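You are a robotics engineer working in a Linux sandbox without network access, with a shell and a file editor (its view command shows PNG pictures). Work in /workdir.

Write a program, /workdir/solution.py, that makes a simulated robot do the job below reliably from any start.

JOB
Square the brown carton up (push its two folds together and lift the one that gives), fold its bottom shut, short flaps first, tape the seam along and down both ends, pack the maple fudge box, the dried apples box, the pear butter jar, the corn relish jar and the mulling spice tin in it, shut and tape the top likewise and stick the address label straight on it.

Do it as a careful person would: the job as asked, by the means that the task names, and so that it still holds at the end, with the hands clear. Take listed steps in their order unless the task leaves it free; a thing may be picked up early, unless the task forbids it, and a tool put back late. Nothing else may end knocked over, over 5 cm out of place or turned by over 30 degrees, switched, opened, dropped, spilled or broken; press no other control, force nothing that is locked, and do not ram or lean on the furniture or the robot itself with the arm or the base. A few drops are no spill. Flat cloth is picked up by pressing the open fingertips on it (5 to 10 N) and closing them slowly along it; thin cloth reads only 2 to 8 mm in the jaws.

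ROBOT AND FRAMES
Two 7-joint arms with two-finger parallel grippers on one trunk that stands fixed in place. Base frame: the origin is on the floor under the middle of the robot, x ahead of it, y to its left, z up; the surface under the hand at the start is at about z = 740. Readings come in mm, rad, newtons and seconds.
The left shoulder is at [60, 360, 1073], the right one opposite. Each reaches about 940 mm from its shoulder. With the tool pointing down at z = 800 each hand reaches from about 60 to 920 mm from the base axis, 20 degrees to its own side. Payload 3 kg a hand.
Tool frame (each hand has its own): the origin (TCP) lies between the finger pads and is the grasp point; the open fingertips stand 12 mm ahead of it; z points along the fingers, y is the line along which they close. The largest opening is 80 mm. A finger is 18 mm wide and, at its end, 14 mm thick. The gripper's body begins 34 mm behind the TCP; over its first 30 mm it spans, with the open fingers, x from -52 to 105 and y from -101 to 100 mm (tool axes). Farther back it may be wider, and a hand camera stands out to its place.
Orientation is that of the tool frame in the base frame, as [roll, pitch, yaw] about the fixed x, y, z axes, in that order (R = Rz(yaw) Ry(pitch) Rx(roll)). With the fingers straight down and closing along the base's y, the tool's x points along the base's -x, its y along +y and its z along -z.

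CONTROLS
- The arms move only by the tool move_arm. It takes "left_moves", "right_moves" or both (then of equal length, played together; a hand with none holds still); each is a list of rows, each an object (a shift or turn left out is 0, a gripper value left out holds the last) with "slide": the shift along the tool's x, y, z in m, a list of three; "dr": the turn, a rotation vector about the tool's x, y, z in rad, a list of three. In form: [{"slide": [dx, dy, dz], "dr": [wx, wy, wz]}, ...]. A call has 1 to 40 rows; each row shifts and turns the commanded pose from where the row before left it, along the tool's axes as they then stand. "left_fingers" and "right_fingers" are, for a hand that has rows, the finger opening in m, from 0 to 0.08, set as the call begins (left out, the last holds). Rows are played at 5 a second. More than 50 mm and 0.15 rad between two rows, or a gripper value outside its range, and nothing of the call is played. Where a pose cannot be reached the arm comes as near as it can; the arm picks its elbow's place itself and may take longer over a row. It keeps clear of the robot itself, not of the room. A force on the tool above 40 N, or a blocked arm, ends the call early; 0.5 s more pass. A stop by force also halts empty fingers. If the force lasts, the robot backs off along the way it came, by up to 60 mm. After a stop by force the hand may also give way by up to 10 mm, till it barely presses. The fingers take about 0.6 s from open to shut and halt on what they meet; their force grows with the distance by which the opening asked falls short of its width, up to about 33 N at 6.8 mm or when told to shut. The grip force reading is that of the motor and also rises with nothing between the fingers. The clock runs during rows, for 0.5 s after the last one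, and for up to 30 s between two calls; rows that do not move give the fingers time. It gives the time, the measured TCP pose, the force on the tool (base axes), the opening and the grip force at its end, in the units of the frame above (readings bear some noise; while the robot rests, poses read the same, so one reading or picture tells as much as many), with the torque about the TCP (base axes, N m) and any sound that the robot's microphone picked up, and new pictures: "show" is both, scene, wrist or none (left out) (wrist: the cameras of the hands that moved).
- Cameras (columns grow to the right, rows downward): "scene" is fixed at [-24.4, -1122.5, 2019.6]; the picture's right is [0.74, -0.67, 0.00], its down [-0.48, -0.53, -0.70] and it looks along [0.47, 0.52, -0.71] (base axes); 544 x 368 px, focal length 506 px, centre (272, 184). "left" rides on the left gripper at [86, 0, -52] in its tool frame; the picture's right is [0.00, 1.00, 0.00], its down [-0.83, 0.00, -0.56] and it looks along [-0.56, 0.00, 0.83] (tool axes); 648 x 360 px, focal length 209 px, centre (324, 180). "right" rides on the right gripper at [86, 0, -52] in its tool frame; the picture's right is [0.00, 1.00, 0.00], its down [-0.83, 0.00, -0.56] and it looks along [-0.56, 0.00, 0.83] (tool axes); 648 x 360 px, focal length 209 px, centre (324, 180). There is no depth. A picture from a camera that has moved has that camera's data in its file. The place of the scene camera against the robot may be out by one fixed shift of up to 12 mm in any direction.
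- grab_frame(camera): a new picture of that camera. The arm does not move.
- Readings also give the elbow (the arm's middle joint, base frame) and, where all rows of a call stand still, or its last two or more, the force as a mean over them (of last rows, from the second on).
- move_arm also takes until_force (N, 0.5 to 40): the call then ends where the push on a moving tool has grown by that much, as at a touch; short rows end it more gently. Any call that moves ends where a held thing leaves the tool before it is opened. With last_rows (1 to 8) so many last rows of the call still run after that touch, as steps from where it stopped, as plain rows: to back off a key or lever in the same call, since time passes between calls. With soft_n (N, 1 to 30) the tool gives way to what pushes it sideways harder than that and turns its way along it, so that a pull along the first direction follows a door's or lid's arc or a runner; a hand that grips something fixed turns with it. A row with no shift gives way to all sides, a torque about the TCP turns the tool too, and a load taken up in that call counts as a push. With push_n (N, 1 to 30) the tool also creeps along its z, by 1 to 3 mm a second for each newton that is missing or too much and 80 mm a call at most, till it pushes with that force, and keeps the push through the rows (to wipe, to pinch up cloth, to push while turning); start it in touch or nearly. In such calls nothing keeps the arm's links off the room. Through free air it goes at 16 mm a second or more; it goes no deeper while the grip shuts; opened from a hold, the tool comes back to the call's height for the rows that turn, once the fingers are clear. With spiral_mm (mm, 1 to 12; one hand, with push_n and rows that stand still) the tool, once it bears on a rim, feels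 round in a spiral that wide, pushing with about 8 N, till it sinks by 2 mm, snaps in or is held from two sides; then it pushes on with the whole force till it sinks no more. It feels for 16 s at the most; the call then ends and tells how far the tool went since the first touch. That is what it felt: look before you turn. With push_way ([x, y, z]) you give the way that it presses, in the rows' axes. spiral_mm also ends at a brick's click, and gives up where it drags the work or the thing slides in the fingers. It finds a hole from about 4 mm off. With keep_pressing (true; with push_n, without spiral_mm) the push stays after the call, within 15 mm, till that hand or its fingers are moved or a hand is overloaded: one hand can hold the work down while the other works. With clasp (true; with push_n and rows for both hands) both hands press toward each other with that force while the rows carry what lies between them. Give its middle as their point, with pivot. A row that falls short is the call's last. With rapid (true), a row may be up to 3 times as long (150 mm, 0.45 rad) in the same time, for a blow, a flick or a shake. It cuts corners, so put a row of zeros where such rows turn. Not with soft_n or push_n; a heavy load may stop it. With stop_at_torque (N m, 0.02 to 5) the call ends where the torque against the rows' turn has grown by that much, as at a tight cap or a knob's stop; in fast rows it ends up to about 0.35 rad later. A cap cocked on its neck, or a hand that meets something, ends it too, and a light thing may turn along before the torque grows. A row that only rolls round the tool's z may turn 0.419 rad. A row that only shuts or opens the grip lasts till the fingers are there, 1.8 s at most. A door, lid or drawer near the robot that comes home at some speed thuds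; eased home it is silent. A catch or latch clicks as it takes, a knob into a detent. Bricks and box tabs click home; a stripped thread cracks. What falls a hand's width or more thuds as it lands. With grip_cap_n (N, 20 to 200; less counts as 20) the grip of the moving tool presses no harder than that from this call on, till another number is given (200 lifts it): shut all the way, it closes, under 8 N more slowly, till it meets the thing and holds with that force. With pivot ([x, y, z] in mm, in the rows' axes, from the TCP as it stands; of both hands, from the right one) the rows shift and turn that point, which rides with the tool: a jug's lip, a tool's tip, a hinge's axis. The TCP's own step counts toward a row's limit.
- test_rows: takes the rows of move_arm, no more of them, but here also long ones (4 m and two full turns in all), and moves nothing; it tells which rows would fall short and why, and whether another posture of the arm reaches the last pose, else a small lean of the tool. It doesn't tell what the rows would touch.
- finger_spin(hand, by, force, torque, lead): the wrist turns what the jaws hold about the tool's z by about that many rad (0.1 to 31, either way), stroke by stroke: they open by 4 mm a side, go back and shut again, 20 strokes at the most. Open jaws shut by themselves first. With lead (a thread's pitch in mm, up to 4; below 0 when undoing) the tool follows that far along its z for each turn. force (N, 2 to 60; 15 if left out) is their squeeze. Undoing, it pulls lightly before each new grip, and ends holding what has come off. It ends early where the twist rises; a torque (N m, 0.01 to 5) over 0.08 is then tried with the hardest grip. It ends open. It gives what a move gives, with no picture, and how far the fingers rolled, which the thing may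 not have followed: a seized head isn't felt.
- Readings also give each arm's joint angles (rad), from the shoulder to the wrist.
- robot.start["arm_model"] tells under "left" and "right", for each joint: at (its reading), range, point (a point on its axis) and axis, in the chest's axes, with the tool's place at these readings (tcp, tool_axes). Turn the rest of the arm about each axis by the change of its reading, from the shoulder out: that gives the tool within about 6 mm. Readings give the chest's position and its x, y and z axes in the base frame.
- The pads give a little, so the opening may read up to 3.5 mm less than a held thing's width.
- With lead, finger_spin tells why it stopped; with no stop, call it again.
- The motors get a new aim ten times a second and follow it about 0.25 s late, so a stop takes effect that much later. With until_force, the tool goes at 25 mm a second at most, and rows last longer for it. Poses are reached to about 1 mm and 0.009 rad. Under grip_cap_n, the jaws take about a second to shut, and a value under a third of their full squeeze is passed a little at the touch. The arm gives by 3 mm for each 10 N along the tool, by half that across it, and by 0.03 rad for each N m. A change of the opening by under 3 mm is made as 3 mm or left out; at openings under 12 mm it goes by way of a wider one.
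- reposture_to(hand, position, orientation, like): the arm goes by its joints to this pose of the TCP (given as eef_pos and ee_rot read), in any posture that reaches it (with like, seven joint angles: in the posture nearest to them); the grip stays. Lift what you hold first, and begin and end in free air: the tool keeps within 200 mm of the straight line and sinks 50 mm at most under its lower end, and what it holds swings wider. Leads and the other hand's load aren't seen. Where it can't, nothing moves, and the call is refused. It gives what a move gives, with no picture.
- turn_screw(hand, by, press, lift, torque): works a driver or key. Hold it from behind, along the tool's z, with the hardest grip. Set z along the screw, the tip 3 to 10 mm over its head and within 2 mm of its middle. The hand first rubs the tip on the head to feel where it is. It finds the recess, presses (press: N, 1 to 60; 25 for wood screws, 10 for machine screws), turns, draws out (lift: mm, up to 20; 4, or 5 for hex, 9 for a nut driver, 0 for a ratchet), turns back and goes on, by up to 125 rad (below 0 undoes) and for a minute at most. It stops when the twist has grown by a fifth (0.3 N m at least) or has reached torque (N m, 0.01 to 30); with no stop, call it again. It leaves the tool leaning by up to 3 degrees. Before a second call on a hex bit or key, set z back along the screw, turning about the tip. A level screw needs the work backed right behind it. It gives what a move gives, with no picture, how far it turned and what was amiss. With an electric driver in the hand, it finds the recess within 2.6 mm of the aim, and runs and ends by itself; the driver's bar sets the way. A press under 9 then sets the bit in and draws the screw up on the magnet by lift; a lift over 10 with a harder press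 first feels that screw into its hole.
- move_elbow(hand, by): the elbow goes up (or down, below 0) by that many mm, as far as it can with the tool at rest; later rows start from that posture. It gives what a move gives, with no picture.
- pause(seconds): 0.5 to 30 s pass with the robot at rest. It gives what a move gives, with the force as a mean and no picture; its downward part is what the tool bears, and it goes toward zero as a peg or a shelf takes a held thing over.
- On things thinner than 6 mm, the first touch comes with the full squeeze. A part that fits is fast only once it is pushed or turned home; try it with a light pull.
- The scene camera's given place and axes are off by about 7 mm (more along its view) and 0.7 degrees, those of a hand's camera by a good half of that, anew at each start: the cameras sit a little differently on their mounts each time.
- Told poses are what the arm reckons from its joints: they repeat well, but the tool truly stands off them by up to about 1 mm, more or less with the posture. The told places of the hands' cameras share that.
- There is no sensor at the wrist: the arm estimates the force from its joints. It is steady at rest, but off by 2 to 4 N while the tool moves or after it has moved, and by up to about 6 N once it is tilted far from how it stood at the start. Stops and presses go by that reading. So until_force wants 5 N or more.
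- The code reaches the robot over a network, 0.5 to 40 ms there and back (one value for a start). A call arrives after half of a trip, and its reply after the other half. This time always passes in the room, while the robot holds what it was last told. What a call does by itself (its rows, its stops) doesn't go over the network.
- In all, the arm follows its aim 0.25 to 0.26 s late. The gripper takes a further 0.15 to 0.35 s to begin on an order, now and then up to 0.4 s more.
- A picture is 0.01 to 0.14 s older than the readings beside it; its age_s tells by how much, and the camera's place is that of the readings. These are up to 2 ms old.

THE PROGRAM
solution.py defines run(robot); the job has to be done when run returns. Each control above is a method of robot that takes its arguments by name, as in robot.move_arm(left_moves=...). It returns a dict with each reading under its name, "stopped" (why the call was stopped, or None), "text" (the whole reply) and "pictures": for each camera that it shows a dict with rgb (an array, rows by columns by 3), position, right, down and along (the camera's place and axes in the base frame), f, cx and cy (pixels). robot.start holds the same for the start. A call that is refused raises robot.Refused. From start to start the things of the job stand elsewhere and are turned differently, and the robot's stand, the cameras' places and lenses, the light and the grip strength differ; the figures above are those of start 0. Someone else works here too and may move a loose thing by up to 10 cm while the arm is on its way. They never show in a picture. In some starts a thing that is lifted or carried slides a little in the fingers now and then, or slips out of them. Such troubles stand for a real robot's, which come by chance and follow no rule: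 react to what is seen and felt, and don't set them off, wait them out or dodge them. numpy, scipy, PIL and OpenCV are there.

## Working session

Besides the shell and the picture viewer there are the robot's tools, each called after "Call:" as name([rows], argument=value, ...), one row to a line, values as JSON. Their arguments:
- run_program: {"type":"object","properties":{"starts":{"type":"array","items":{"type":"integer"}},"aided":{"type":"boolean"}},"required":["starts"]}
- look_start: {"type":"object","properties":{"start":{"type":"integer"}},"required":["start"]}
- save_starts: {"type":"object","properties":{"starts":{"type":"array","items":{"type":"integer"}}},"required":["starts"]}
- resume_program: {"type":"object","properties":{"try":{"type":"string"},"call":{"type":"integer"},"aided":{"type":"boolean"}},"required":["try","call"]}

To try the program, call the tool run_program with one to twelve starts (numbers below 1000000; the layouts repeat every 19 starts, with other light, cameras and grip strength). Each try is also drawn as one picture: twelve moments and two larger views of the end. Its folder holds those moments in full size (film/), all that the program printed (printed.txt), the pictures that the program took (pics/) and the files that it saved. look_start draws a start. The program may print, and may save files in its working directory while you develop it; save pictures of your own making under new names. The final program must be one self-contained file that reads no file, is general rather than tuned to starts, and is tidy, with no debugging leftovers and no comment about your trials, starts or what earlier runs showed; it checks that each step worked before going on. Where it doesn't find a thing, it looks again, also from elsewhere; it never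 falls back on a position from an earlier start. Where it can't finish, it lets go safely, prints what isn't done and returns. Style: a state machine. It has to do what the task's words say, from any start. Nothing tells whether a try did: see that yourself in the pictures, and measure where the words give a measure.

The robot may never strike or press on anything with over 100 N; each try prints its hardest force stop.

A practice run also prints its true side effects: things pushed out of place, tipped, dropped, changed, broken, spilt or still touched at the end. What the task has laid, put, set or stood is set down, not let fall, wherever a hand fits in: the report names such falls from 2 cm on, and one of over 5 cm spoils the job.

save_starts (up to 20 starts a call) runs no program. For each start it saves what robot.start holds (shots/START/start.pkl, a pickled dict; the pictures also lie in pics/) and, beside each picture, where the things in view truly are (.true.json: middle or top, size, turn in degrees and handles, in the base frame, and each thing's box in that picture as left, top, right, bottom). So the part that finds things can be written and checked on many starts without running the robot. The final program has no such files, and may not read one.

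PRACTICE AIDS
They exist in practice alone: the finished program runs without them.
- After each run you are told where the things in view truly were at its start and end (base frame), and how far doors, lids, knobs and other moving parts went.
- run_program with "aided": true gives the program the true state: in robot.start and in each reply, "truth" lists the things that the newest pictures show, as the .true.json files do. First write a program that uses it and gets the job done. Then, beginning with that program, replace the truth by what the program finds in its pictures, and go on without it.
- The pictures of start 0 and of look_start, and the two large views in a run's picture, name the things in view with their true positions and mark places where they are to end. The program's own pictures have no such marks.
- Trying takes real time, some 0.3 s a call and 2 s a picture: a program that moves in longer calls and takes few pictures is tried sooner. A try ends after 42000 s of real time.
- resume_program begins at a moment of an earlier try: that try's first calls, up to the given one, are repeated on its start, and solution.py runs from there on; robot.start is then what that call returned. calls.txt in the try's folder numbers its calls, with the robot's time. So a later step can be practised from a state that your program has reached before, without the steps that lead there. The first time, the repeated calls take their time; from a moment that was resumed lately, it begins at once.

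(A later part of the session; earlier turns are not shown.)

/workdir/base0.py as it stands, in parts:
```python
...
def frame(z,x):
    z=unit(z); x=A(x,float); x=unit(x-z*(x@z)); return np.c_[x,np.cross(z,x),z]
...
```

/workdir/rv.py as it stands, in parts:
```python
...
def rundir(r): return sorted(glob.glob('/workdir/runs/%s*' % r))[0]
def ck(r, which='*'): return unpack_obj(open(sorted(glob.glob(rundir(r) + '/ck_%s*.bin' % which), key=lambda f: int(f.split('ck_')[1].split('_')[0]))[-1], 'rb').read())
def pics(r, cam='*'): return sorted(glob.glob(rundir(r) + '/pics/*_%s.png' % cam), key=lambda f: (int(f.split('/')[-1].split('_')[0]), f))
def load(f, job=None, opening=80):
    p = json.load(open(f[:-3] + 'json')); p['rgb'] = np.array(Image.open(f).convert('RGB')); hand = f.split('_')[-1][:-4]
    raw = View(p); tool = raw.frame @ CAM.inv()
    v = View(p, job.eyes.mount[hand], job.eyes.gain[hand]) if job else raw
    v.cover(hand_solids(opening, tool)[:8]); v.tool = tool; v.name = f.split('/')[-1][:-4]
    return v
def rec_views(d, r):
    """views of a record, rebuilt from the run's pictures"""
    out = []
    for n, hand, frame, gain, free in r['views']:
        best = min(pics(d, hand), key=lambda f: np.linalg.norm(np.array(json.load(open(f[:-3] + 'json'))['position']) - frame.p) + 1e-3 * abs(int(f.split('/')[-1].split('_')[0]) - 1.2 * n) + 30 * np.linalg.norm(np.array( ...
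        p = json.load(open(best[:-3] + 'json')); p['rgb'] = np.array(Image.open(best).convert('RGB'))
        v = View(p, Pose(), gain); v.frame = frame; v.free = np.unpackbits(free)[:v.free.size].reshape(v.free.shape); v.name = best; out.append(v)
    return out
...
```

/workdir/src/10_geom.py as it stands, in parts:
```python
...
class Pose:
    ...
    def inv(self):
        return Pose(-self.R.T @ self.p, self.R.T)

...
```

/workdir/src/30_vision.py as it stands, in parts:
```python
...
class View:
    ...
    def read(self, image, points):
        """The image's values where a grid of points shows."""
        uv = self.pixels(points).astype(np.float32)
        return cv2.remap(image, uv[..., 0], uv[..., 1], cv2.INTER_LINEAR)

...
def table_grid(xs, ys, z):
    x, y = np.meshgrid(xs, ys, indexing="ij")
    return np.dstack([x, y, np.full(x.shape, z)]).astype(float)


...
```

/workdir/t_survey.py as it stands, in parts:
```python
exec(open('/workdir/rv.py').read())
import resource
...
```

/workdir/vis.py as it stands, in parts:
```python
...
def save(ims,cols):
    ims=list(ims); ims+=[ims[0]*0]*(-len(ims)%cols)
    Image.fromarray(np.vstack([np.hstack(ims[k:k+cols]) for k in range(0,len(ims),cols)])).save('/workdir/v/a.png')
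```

View /workdir/v/a.png

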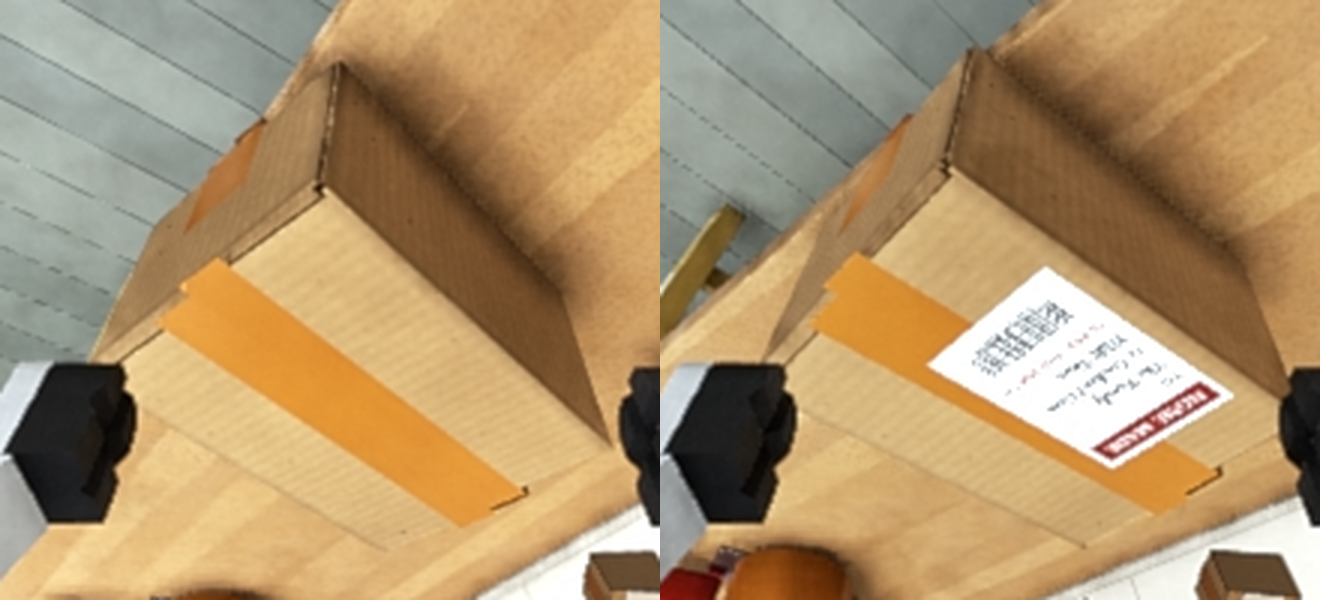

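View /workdir/runs/065_start42/film.png

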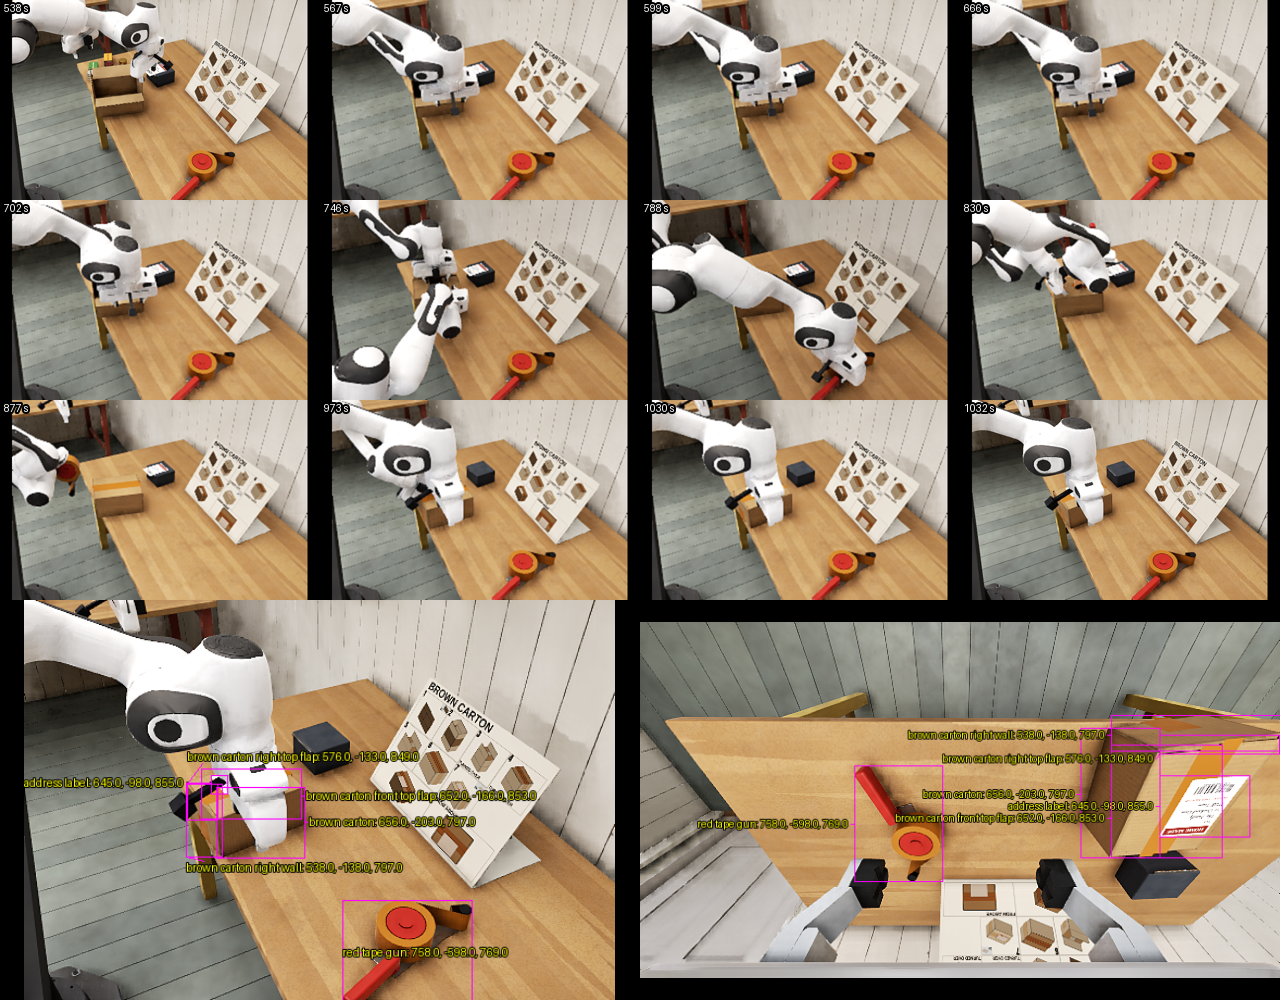

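```bash
cd /workdir && for r in 42 40 41 44 45 46; do echo "-- $r"; awk '/== tape/,/== flip/' runs/062_start$r/log.txt | grep -B7 -A1 snap | grep '#' | grep -v handle | cut -c1-130; done
```

```text
-- 42
  #183 t=406 R[ 566  -51 1133] e[0.9 0.  3.5] F[ 2.2 -0.3  5.9] w21.8 heard: rip, rip, rip, rip, rip
  #184 t=414 R[ 426   -4 1103] e[0.5 0.3 0.9] F[ 3.6  0.7 -3.1] w21.8 heard: rip
  #185 t=418 R[ 389    8 1054] e[-0.1  0.3  1.2] F[ 5.8 -0.6 -3.2] w21.8 
  #186 t=419 R[ 398    5 1053] e[0.7 0.1 1. ] F[ 2.3  0.2 -1.4] w21.8 
  #187 t=420 R[ 400    5 1053] e[0.2 0.9 1.4] F[ 0.1 -0.1 -2.8] w21.8 
  #188 t=421 R[ 402    4 1053] e[-0.9  0.8  1.1] F[-1.9  2.6 -4.3] w21.8 heard: rip
  #189 t=424 R[ 402    4 1012] e[-0.5  0.7  0.4] F[ 0.6  0.4 -2.9] w22.2 heard: rip
  #190 t=426 R[ 431   -6 1037] e[-0.2  0.5  1. ] F[-1.2  1.1 -3.5] w22.2 heard: rip, snap
  #191 t=428 R[ 396    6 1037] e[0.8 0.4 1. ] F[ 2.3 -0.9 -3.7] w22.2 
-- 40
-- 41
-- 44
  #164 t=374 R[ 851 -233 1032] e[-1.8  0.6 -1.2] F[ 1.8 -0.8 -6.1] w22.1 
  #166 t=376 R[ 832 -228 1033] e[ 1.7 -1.6  0.4] F[ 7.8 -3.1 -6.5] w22.1 
  #167 t=383 R[ 786 -211 1123] e[ 3.  -0.8  4.7] F[ 7.9 -1.6  3. ] w22.1 heard: rip, rip
  #169 t=384 R[ 787 -211 1123] e[ 3.6 -0.9 11.7] F[10.1 -2.7 13.8] w22.1 
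  #170 t=389 R[ 697 -179 1119] e[2.5 0.3 0.4] F[ 2.  -1.5 -3.7] w22.1 heard: snap, rip
  #171 t=390 L[ 538 -140  969] e[-0.  -0.2 -0.4] F[0.9 0.  1.2] w79.4 
  #172 t=392 L[564  -1 970] e[-0.7  0.1  0.9] F[-0.9  0.2  1.4] w19.8 
  #173 t=396 L[619 -85 954] e[-0.2  0.2  0.1] F[ 1.9 -1.4  1.7] w19.8 
  #174 t=397 L[620 -85 943] e[0.3 0.1 5.7] F[-0.1 -2.9 13.1] w19.8 
  #176 t=406 R[ 547 -131 1135] e[3.  0.8 1.2] F[ 3.7 -0.5 -5.2] w22.1 
  #177 t=414 R[ 415  -86 1091] e[3.3 0.4 2.6] F[ 2.8 -0.9 -3.9] w22.1 heard: snap
  #178 t=418 R[ 384  -76 1049] e[2.6 0.9 2.1] F[-1.3  0.  -3.1] w22.1 
-- 45
-- 46
  #199 t=433 R[ 879 -179 1042] e[0.6 0.  2.2] F[ 2.5 -0.2 -5.6] w22.0 
  #201 t=436 R[ 857 -176 1044] e[ 0.3 -0.6  0.2] F[ 5.2 -2.1 -5.2] w22.0 
  #202 t=436 R[ 855 -175 1043] e[ 1.3 -1.  -0.8] F[ 7.4 -2.  -4.9] w22.0 heard: rip
  #203 t=443 R[ 804 -158 1129] e[ 0.5 -0.2 -0.2] F[ 3.8 -1.  -4.5] w22.0 
  #205 t=445 R[ 804 -157 1122] e[ 0.6  0.4 -0.3] F[ 3.5 -0.1 -4.6] w22.0 
  #206 t=446 R[ 803 -157 1119] e[-0.1  0.5  0.1] F[4.4 0.2 0.3] w22.0 heard: snap, rip
  #207 t=447 R[ 802 -158 1120] e[-0.5  0.3  3.2] F[4.1 0.3 4.6] w22.0 
  #214 t=468 R[ 568  -81 1132] e[0.2 0.2 3.5] F[ 5.9 -0.6  5.9] w22.0 heard: rip, rip, rip, rip, rip
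  #215 t=476 R[ 429  -36 1100] e[-0.3  1.   0.7] F[ 2.6 -0.9 -5.1] w22.0 heard: rip
  #216 t=480 R[ 392  -23 1051] e[-0.   1.6  0.1] F[ 2.1 -1.7 -5.3] w22.0 
  #217 t=482 R[ 401  -26 1051] e[-0.4  0.9  0.3] F[ 1.3 -1.  -5. ] w22.0 
  #218 t=482 R[ 403  -28 1050] e[-1.   0.8 -0.2] F[-0.8  0.7 -4.3] w22.0 
  #219 t=485 R[ 405  -28 1011] e[-0.5  1.1  0.4] F[-0.3  0.6 -4.1] w22.1 
  #220 t=487 R[ 432  -36 1034] e[-1.2  1.2  0.1] F[ 0.3  0.8 -5.4] w22.1 
  #221 t=489 R[ 444  -41 1043] e[-1.2  1.  -0.2] F[-0.8  1.4 -4.5] w22.2 heard: snap
  #222 t=491 R[ 413  -31 1044] e[-0.   0.6  0.9] F[ 3.7  0.4 -5.8] w22.2 
```

```bash
cd /workdir && rm -f v/a.png; for r in 42 44 46 48 49 50 41 45; do echo $r $(grep '==' runs/062_start$r/log.txt | tail -3 | tr '\n' ' ') $(cat runs/062_start$r/printed.txt | head -2 | cut -c1-100); done; ls runs/066_start40/pics/*.png | sed 's/.*\///' | tr '\n' ' '; python3 - <<'E'
from PIL import Image
import glob
fs=sorted(glob.glob('runs/066_start40/pics/*right.png'))
a=Image.open(fs[1]).crop((200,0,460,240)).resize((780,720),Image.LANCZOS)
a.save('v/a.png')
E
```

```text
42 == fold_out #227 t=516 == pack #236 t=538 == give_up #244 t=563 pack: a move was cut short: out of reach Not done: pack the goods; fold the top shut; tape the top; stick the label on
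44 == long_flaps #135 t=304 == tape #149 t=337 == give_up #186 t=424 tape: the roller does not meet the carton Not done: tape the bottom; pack the goods; fold the top shut; tape the top; stick the label on
46 == fold_out #258 t=578 == pack #267 t=600 == give_up #275 t=624 pack: a move was cut short: out of reach Not done: pack the goods; fold the top shut; tape the top; stick the label on
48 == long_flaps #156 t=337 == tape #170 t=372 == give_up #173 t=383 tape: a move was cut short: out of reach Not done: tape the bottom; pack the goods; fold the top shut; tape the top; stick the label on
49 == clear #33 t=73 == clear #44 t=94 == give_up #46 t=98 clear: the corn relish jar is not where it was Not done: square the carton up; fold the bottom shut; tape the bottom; pack the goods; fold the top
50 == long_flaps #154 t=339 == tape #168 t=372 == give_up #262 t=523 tape: the tape gun does not stay in the jaws Not done: tape the bottom; pack the goods; fold the top shut; tape the top; stick the label on
41 == clear #22 t=54 == clear #33 t=73 == give_up #44 t=92 clear: the pear butter jar is not where it was put Not done: square the carton up; fold the bottom shut; tape the bottom; pack the goods; fold the top
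45 == survey #0 t=0 == clear #9 t=10 == give_up #13 t=37 clear: the pear butter jar is not where it was Not done: square the carton up; fold the bottom shut; tape the bottom; pack the goods; fold the top
164_right.png 169_right.png 171_right.png 179_right.png 182_right.png 184_right.png 186_right.png 188_right.png 190_right.png 192_right.png 195_right.png 197_right.png 200_right.png 
```

View /workdir/v/a.png

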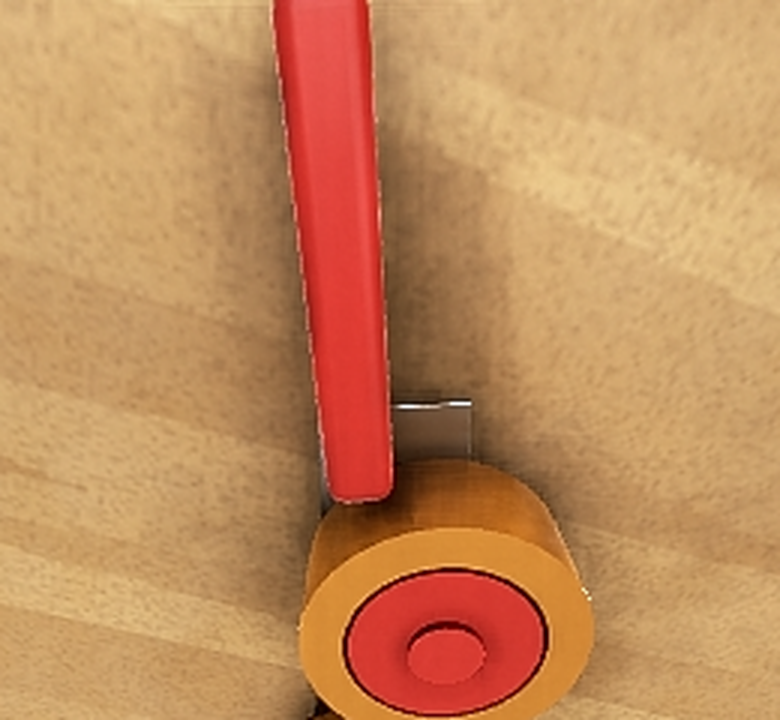

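```bash
cd /workdir && rm -f v/a.png; python3 - <<'E'
exec(open('/workdir/rv.py').read())
job=ck('066','*') if glob.glob(rundir('066')+'/ck*') else ck('062_start40','*tape')
g=job.layout.gun
ims=[]
for f in [rundir('066')+'/pics/164_right.png']+[f for f in pics('062_start40','right')][2:3]:
    v=load(f,job)
    xs,ys=np.arange(60,300,0.35),np.arange(100,-90,-0.35)
    grid=g@table_grid(xs,ys,54)
    im=np.clip(v.read(v.rgb,grid),0,255).astype(np.uint8).transpose(1,0,2).copy()
    for x in range(80,300,20): cv2.putText(im,str(x),(int((x-60)/.35)-10,12),0,0.4,(0,0,255)); cv2.line(im,(int((x-60)/.35),14),(int((x-60)/.35),24),(0,0,255))
    for y in range(-80,100,20): cv2.putText(im,str(y),(0,int((100-y)/.35)+4),0,0.4,(0,0,255))
    cv2.circle(im,(int((238-60)/.35),int(133/.35)),int(10/.35),(0,255,0))
    print(g.inv()@v.frame.p); ims.append(im)
Image.fromarray(np.hstack(ims)).save('v/a.png')
E
grep -n -i "blade\|cut\|snap" e[0-9].py ex.py old/* 2>/dev/null | head -20
```

```text
[117.8 288.4 361.5]
[ 17.3 217.7 287.9]
e5.py:25:        if 'snap' in b.state['text']: break
```

View /workdir/v/a.png

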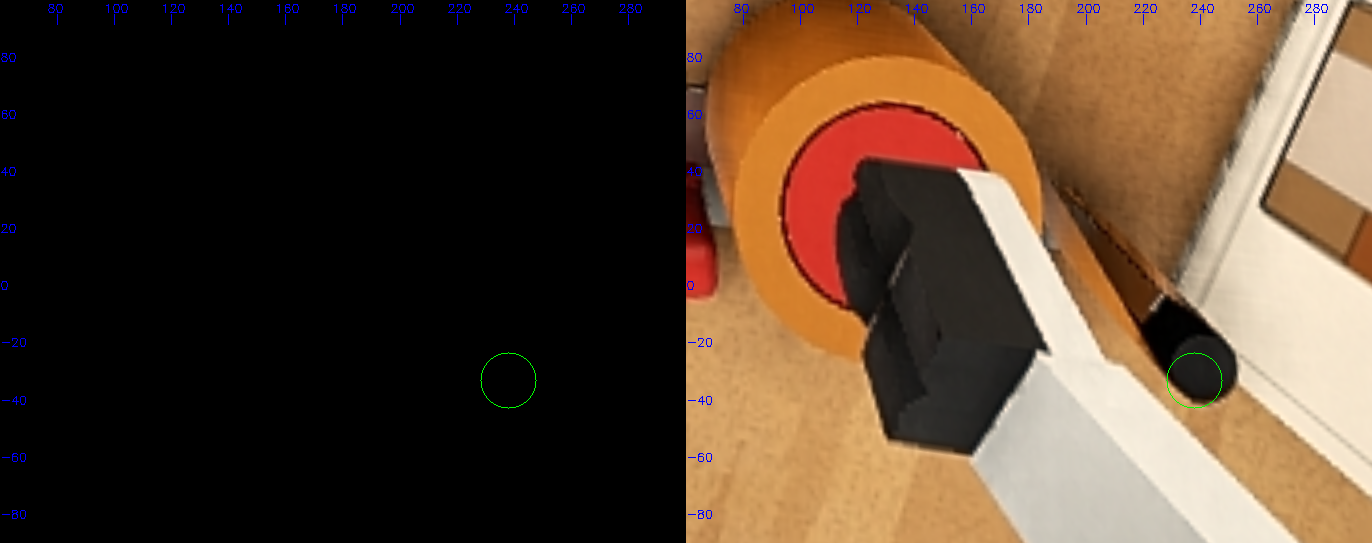

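```bash
cd /workdir && cat e5.py | head -50; ls runs | wc -l; ls v | head -30; ls runs | head -60 | tr '\n' ' '
```

```text
def roller_at(b): return B.inv()@((b.pose(RIGHT)@GRIP.inv())@ROLLER)-vec(0,0,top)
def bear(b,x,h,lean,way,want):
    """advances the roller until it lags behind its aim; returns the aim that presses as wanted"""
    way=vec(*way); at=vec(x,h)
    for k in range(7):
        b.go(RIGHT,rol(*at,lean),step=3); r=roller_at(b)[[0,2]]; lag=(at-r)@way
        say('#%d bear'%NCALL[0],at,r,round(lag,1),B.R.T@b.force(RIGHT),b.width(RIGHT))
        if lag>0.55*want: return at+way*(want-lag)
        at=at+way*3
def tape(b):
    b.go(RIGHT,rol(-190,40,-15),rol(-140,-52,-22),swing=4,step=16); sync(b,RIGHT); gt(b)
    x,_=bear(b,-117,-52,-22,(1,0),4.5)
    b.go(RIGHT,*[rol(*p) for p in ((x,-50,-22),(x,-4,-22),(x,9,-22),(x+6,16,-18),(x+16,16,-10))],step=4,swing=3)
    _,h=bear(b,x+16,9,-10,(0,-1),3.3)
    b.go(RIGHT,rol(x+110,h,-10),step=5); st(b,'half')
    b.go(LEFT,b.aim[LEFT].moved(vec(0,0,35)+B.R[:,0]*20),step=8); sync(b,LEFT)
    b.go(LEFT,b.aim[LEFT].moved(B.R[:,0]*20-B.R[:,1]*140),opening=20)
    b.go(LEFT,hold2(40,x=30,y=-110),hold2(12,x=30)); b.go(LEFT,hold2(-5,x=30),step=4); fs(b,'hold2')
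    e=x+116+120.5
    b.go(RIGHT,*[rol(*p) for p in ((e-80,h,0),(e-40,h,12),(e-16,h+1,22),(e-3,h+1,30),(e+7,2,40),(e+8,-8,50),(e+5,-15,55))],step=4,swing=3); st(b,'corner')
    x2,_=bear(b,e-4,-16,55,(-1,0),3.5)
    b.go(RIGHT,rol(x2,-56,55),step=4); st(b,'w')
    for L in (44,39,35,31):
        b.go(RIGHT,rol(x2+(44-L)*.3,-56,L),swing=2); st(b,'tilt %d'%L)
        if 'snap' in b.state['text']: break
    b.go(RIGHT,rol(150,-56,L),step=5); b.go(RIGHT,rol(200,0,30),step=12)
    b.go(LEFT,b.aim[LEFT].moved(vec(0,0,40)),step=8); b.go(LEFT,Pose((560,200,1100),down(-60)))
    b.go(RIGHT,rol(180,100,20),rol(0,100,0),rol(-150,100,0),step=25)
def pick_gun2(b):
    global GRIP
    b.go(RIGHT,b.aim[RIGHT].moved(vec(0,-30,200)))
    b.repose(RIGHT,Pose((600,-520,1000),down(0)),np.radians([-10,0,0,130,0,50,-10]))
    b.go(RIGHT,Pose((650,-600,1000),down(0)),opening=55); b.picture(RIGHT); G0=gun_pose()
    for k in range(3):
        G=gun_pose(); g=G@GRIP
        b.go(RIGHT,g.raised(820),opening=55); sync(b,RIGHT); b.go(RIGHT,g,step=15); b.grip(RIGHT,0,grip_cap_n=200)
        b.go(RIGHT,g.raised(800),step=5)
        b.picture(RIGHT); c=b.pose(RIGHT).inv()@vec(*b.seen['red tape gun']['centre']); say('in hand',c)
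        if abs(c[2])<4: break
        b.go(RIGHT,g,step=6); b.grip(RIGHT,55); b.go(RIGHT,g.raised(850)); b.picture(RIGHT)
    p1=Pose((650,-520,1060),down(0))
    b.go(RIGHT,g.raised(850),p1,step=14,swing=3)
    b.go(RIGHT,p1.swung(p1.p,EX,75),swing=4); return G0
81
a.png
b.png
goods.pkl
s0.png
s1.png
002_start0 003_start0 004_start0 005_start17 006_start17 007_start9 008_start9 009_start9 010_start9 011_start9 012_start9 013_start9 014_start9 015_start9 016_start9 017_start9 018_start9 019_start9 020_start9 021_start9 022_start9 023_start9 024_start9 025_start9 026_start9 027_start9 028_start9 029_start9 030_start9 031_start9 032_start9 033_start9 034_start9 035_start9 036_start9 037_start9 038_start9 039_start9 040_start9 041_start9 042_start9 043_start9 044_start9 045_start9 046_start9 047_start9 048_start9 049_start9 050_start9 051_start9 052_start9 053_start9 054_start9 055_start9 056_start9 057_start19 057_start20 057_start27 057_start32 058_start12 
```

```bash
cd /workdir && rm -f v/a.png; python3 - <<'E'
exec(open('/workdir/rv.py').read())
job=ck('062_start42','*tape')
g=job.layout.gun
best=[]
for f in pics('062_start42','right')+pics('065','right'):
    p=json.load(open(f[:-3]+'json')); e=g.inv()@np.array(p['position'])
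    best.append((np.linalg.norm(e-(200,-10,50)),f,e))
best.sort(key=lambda t:t[0])
for b in best[:12]: print(b)
ims=[]
for f in (rundir('065')+'/pics/405_right.png',rundir('065')+'/pics/408_right.png'):
    v=load(f,job)
    xs,ys=np.arange(60,300,0.35),np.arange(100,-90,-0.35)
    grid=g@table_grid(xs,ys,54)
    im=np.clip(v.read(v.rgb,grid),0,255).astype(np.uint8).transpose(1,0,2).copy()
    for x in range(80,300,20): cv2.putText(im,str(x),(int((x-60)/.35)-10,12),0,0.4,(0,0,255))
    for y in range(-80,100,20): cv2.putText(im,str(y),(0,int((100-y)/.35)+4),0,0.4,(0,0,255))
    cv2.circle(im,(int((238-60)/.35),int(133/.35)),int(10/.35),(0,255,0))
    ims.append(im)
Image.fromarray(np.hstack(ims)).save('v/a.png')
E
```

```text
(np.float64(238.87642206115626), '/workdir/runs/065_start42/pics/411_right.png', array([-36.7,  -4.5,  81.5]))
(np.float64(240.32518259398208), '/workdir/runs/062_start42/pics/196_right.png', array([-38.3,  -4.8,  80.9]))
(np.float64(245.43335948003585), '/workdir/runs/065_start42/pics/413_right.png', array([-37.5,  -5.3, 111.7]))
(np.float64(245.87871627572395), '/workdir/runs/062_start42/pics/198_right.png', array([-38.2,  -5.6, 110.7]))
(np.float64(255.26705062095255), '/workdir/runs/065_start42/pics/408_right.png', array([-35.9,  -4.9, 147.4]))
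(np.float64(256.8557382155748), '/workdir/runs/062_start42/pics/112_right.png', array([ 17.4, 149.7, 134.4]))
(np.float64(256.95196399063775), '/workdir/runs/062_start42/pics/192_right.png', array([-37.4,  -3.7, 148.1]))
(np.float64(257.87349999217554), '/workdir/runs/062_start42/pics/240_right.png', array([-36.3,  -6.1, 153.2]))
(np.float64(260.2826156251443), '/workdir/runs/065_start42/pics/450_right.png', array([-37.5,  -4.4, 156.3]))
(np.float64(284.3483973798734), '/workdir/runs/062_start42/pics/011_right.png', array([ 44.9,  93.5, 264.7]))
(np.float64(285.6597013448873), '/workdir/runs/062_start42/pics/126_right.png', array([ 13.3, 142.5, 203.3]))
(np.float64(285.82297335407736), '/workdir/runs/062_start42/pics/122_right.png', array([ 13.3, 142.6, 203.4]))
```

View /workdir/v/a.png

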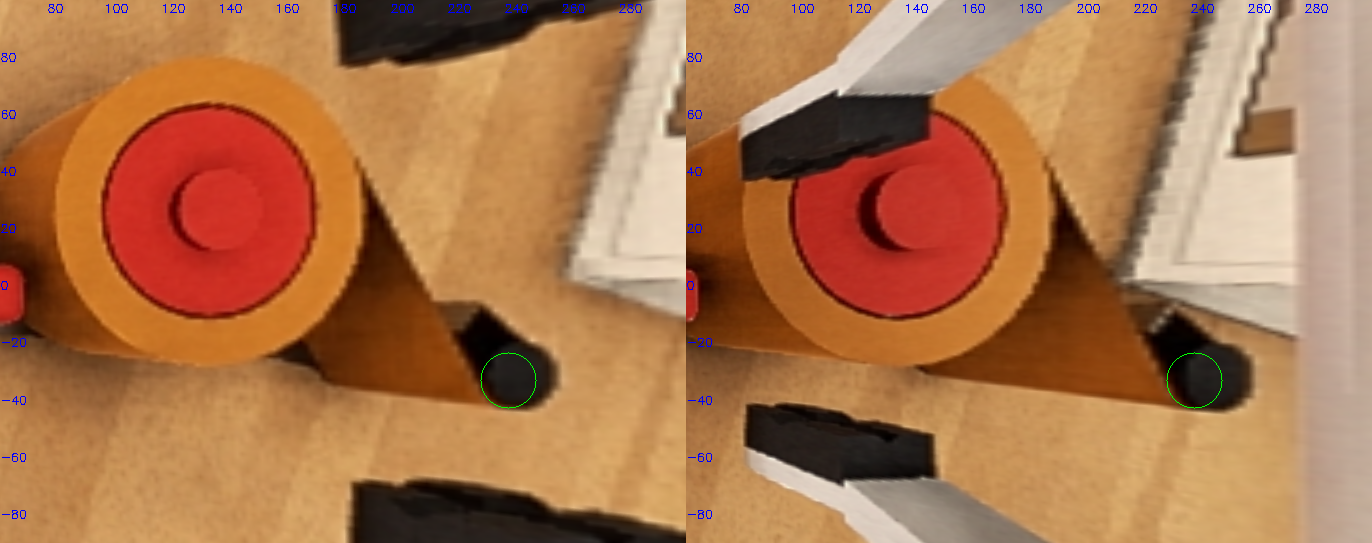

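```bash
cd /workdir && for d in runs/06[0-2]* runs/05[7-9]*; do if grep -q "left the tool" $d/log.txt 2>/dev/null; then echo "-- $d"; grep -B3 -A1 "left the tool" $d/log.txt | cut -c1-210; fi; done; grep -l "left the tool" runs/0[0-5]*/*.txt | head
```

```text
-- runs/060_start9
 >#227 handle [-2.  -8.6 -2.2] true [44.9 -0.2  1. ] yaw-0 tilt0
  #228 t=406 R[ 730 -615  800] e[-0.2 -0.   0. ] F[-1.7 -2.2 -5.5] w21.9 
 >#229 handle [-0.9 -8.9 -1.9] true [45.8 -0.1  0.8] yaw-0 tilt0
  #230 t=410 R[ 688 -564  962] e[ 38.4 -44.3 -98. ] F[-0.4 -0.2  0.7] w0.0 heard: thud | stopped in row 14 (right hand): the held thing left the tool; the commanded pose is now the measured one
   (263 s)
-- runs/061_start9
  #198 t=378 L[ 519  329 1060] e[-0.8 -0.7  0.5] F[0.1 0.  0.9] w80.1 
  #199 t=383 repose L[ 520  330 1060] e[ 0.9  0.7 -0.4] F[ 1.1 -1.   0.6] w80.1 
  #200 t=388 R[ 820 -130 1216] e[1.6 0.5 1.3] F[-0.8 -0.4 -3.4] w22.1 
  #201 t=392 R[ 692 -423 1100] e[41.9 96.6 40.3] F[-1.9  1.1  0.3] w0.0 heard: thud | stopped in row 19 (right hand): the held thing left the tool; the commanded pose is now the measured one
   (239 s)
-- runs/062_start38
  #47 t=100 L[731 -40 767] e[-0.1  0.3  0.9] F[ 0.  -0.6  2.3] w62.9 
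  #48 t=102 L[731 -41 767] e[0.  0.1 0.6] F[-0.9  1.4  2.9] w46.1 
  #49 t=103 L[730 -40 791] e[-0.5  0.5 -0.4] F[ 0.4  1.9 -0.1] w46.1 
  #50 t=106 L[634 116 828] e[ 37.3 -59.   -0.3] F[-0.8 -0.2  0.2] w33.6 stopped in row 13 (left hand): the held thing left the tool; the commanded pose is now the measured one
   (19 s)
-- runs/062_start39
  #40 t=86 L[ 791 -104  777] e[0.3 0.4 0. ] F[-2.   1.9  0.6] w62.7 
  #41 t=88 L[ 791 -104  777] e[ 0.3  0.3 -0.2] F[-2.   1.8  0.3] w46.9 
  #42 t=89 L[ 791 -104  801] e[ 0.   0.  -0.6] F[-1.3 -0.2 -1.9] w46.9 
  #43 t=90 L[776 -76 839] e[ 180.9 -343.8   -0.1] F[-2.9 -0.2  0.2] w25.6 stopped in row 4 (left hand): the held thing left the tool; the commanded pose is now the measured one
   (17 s)
```

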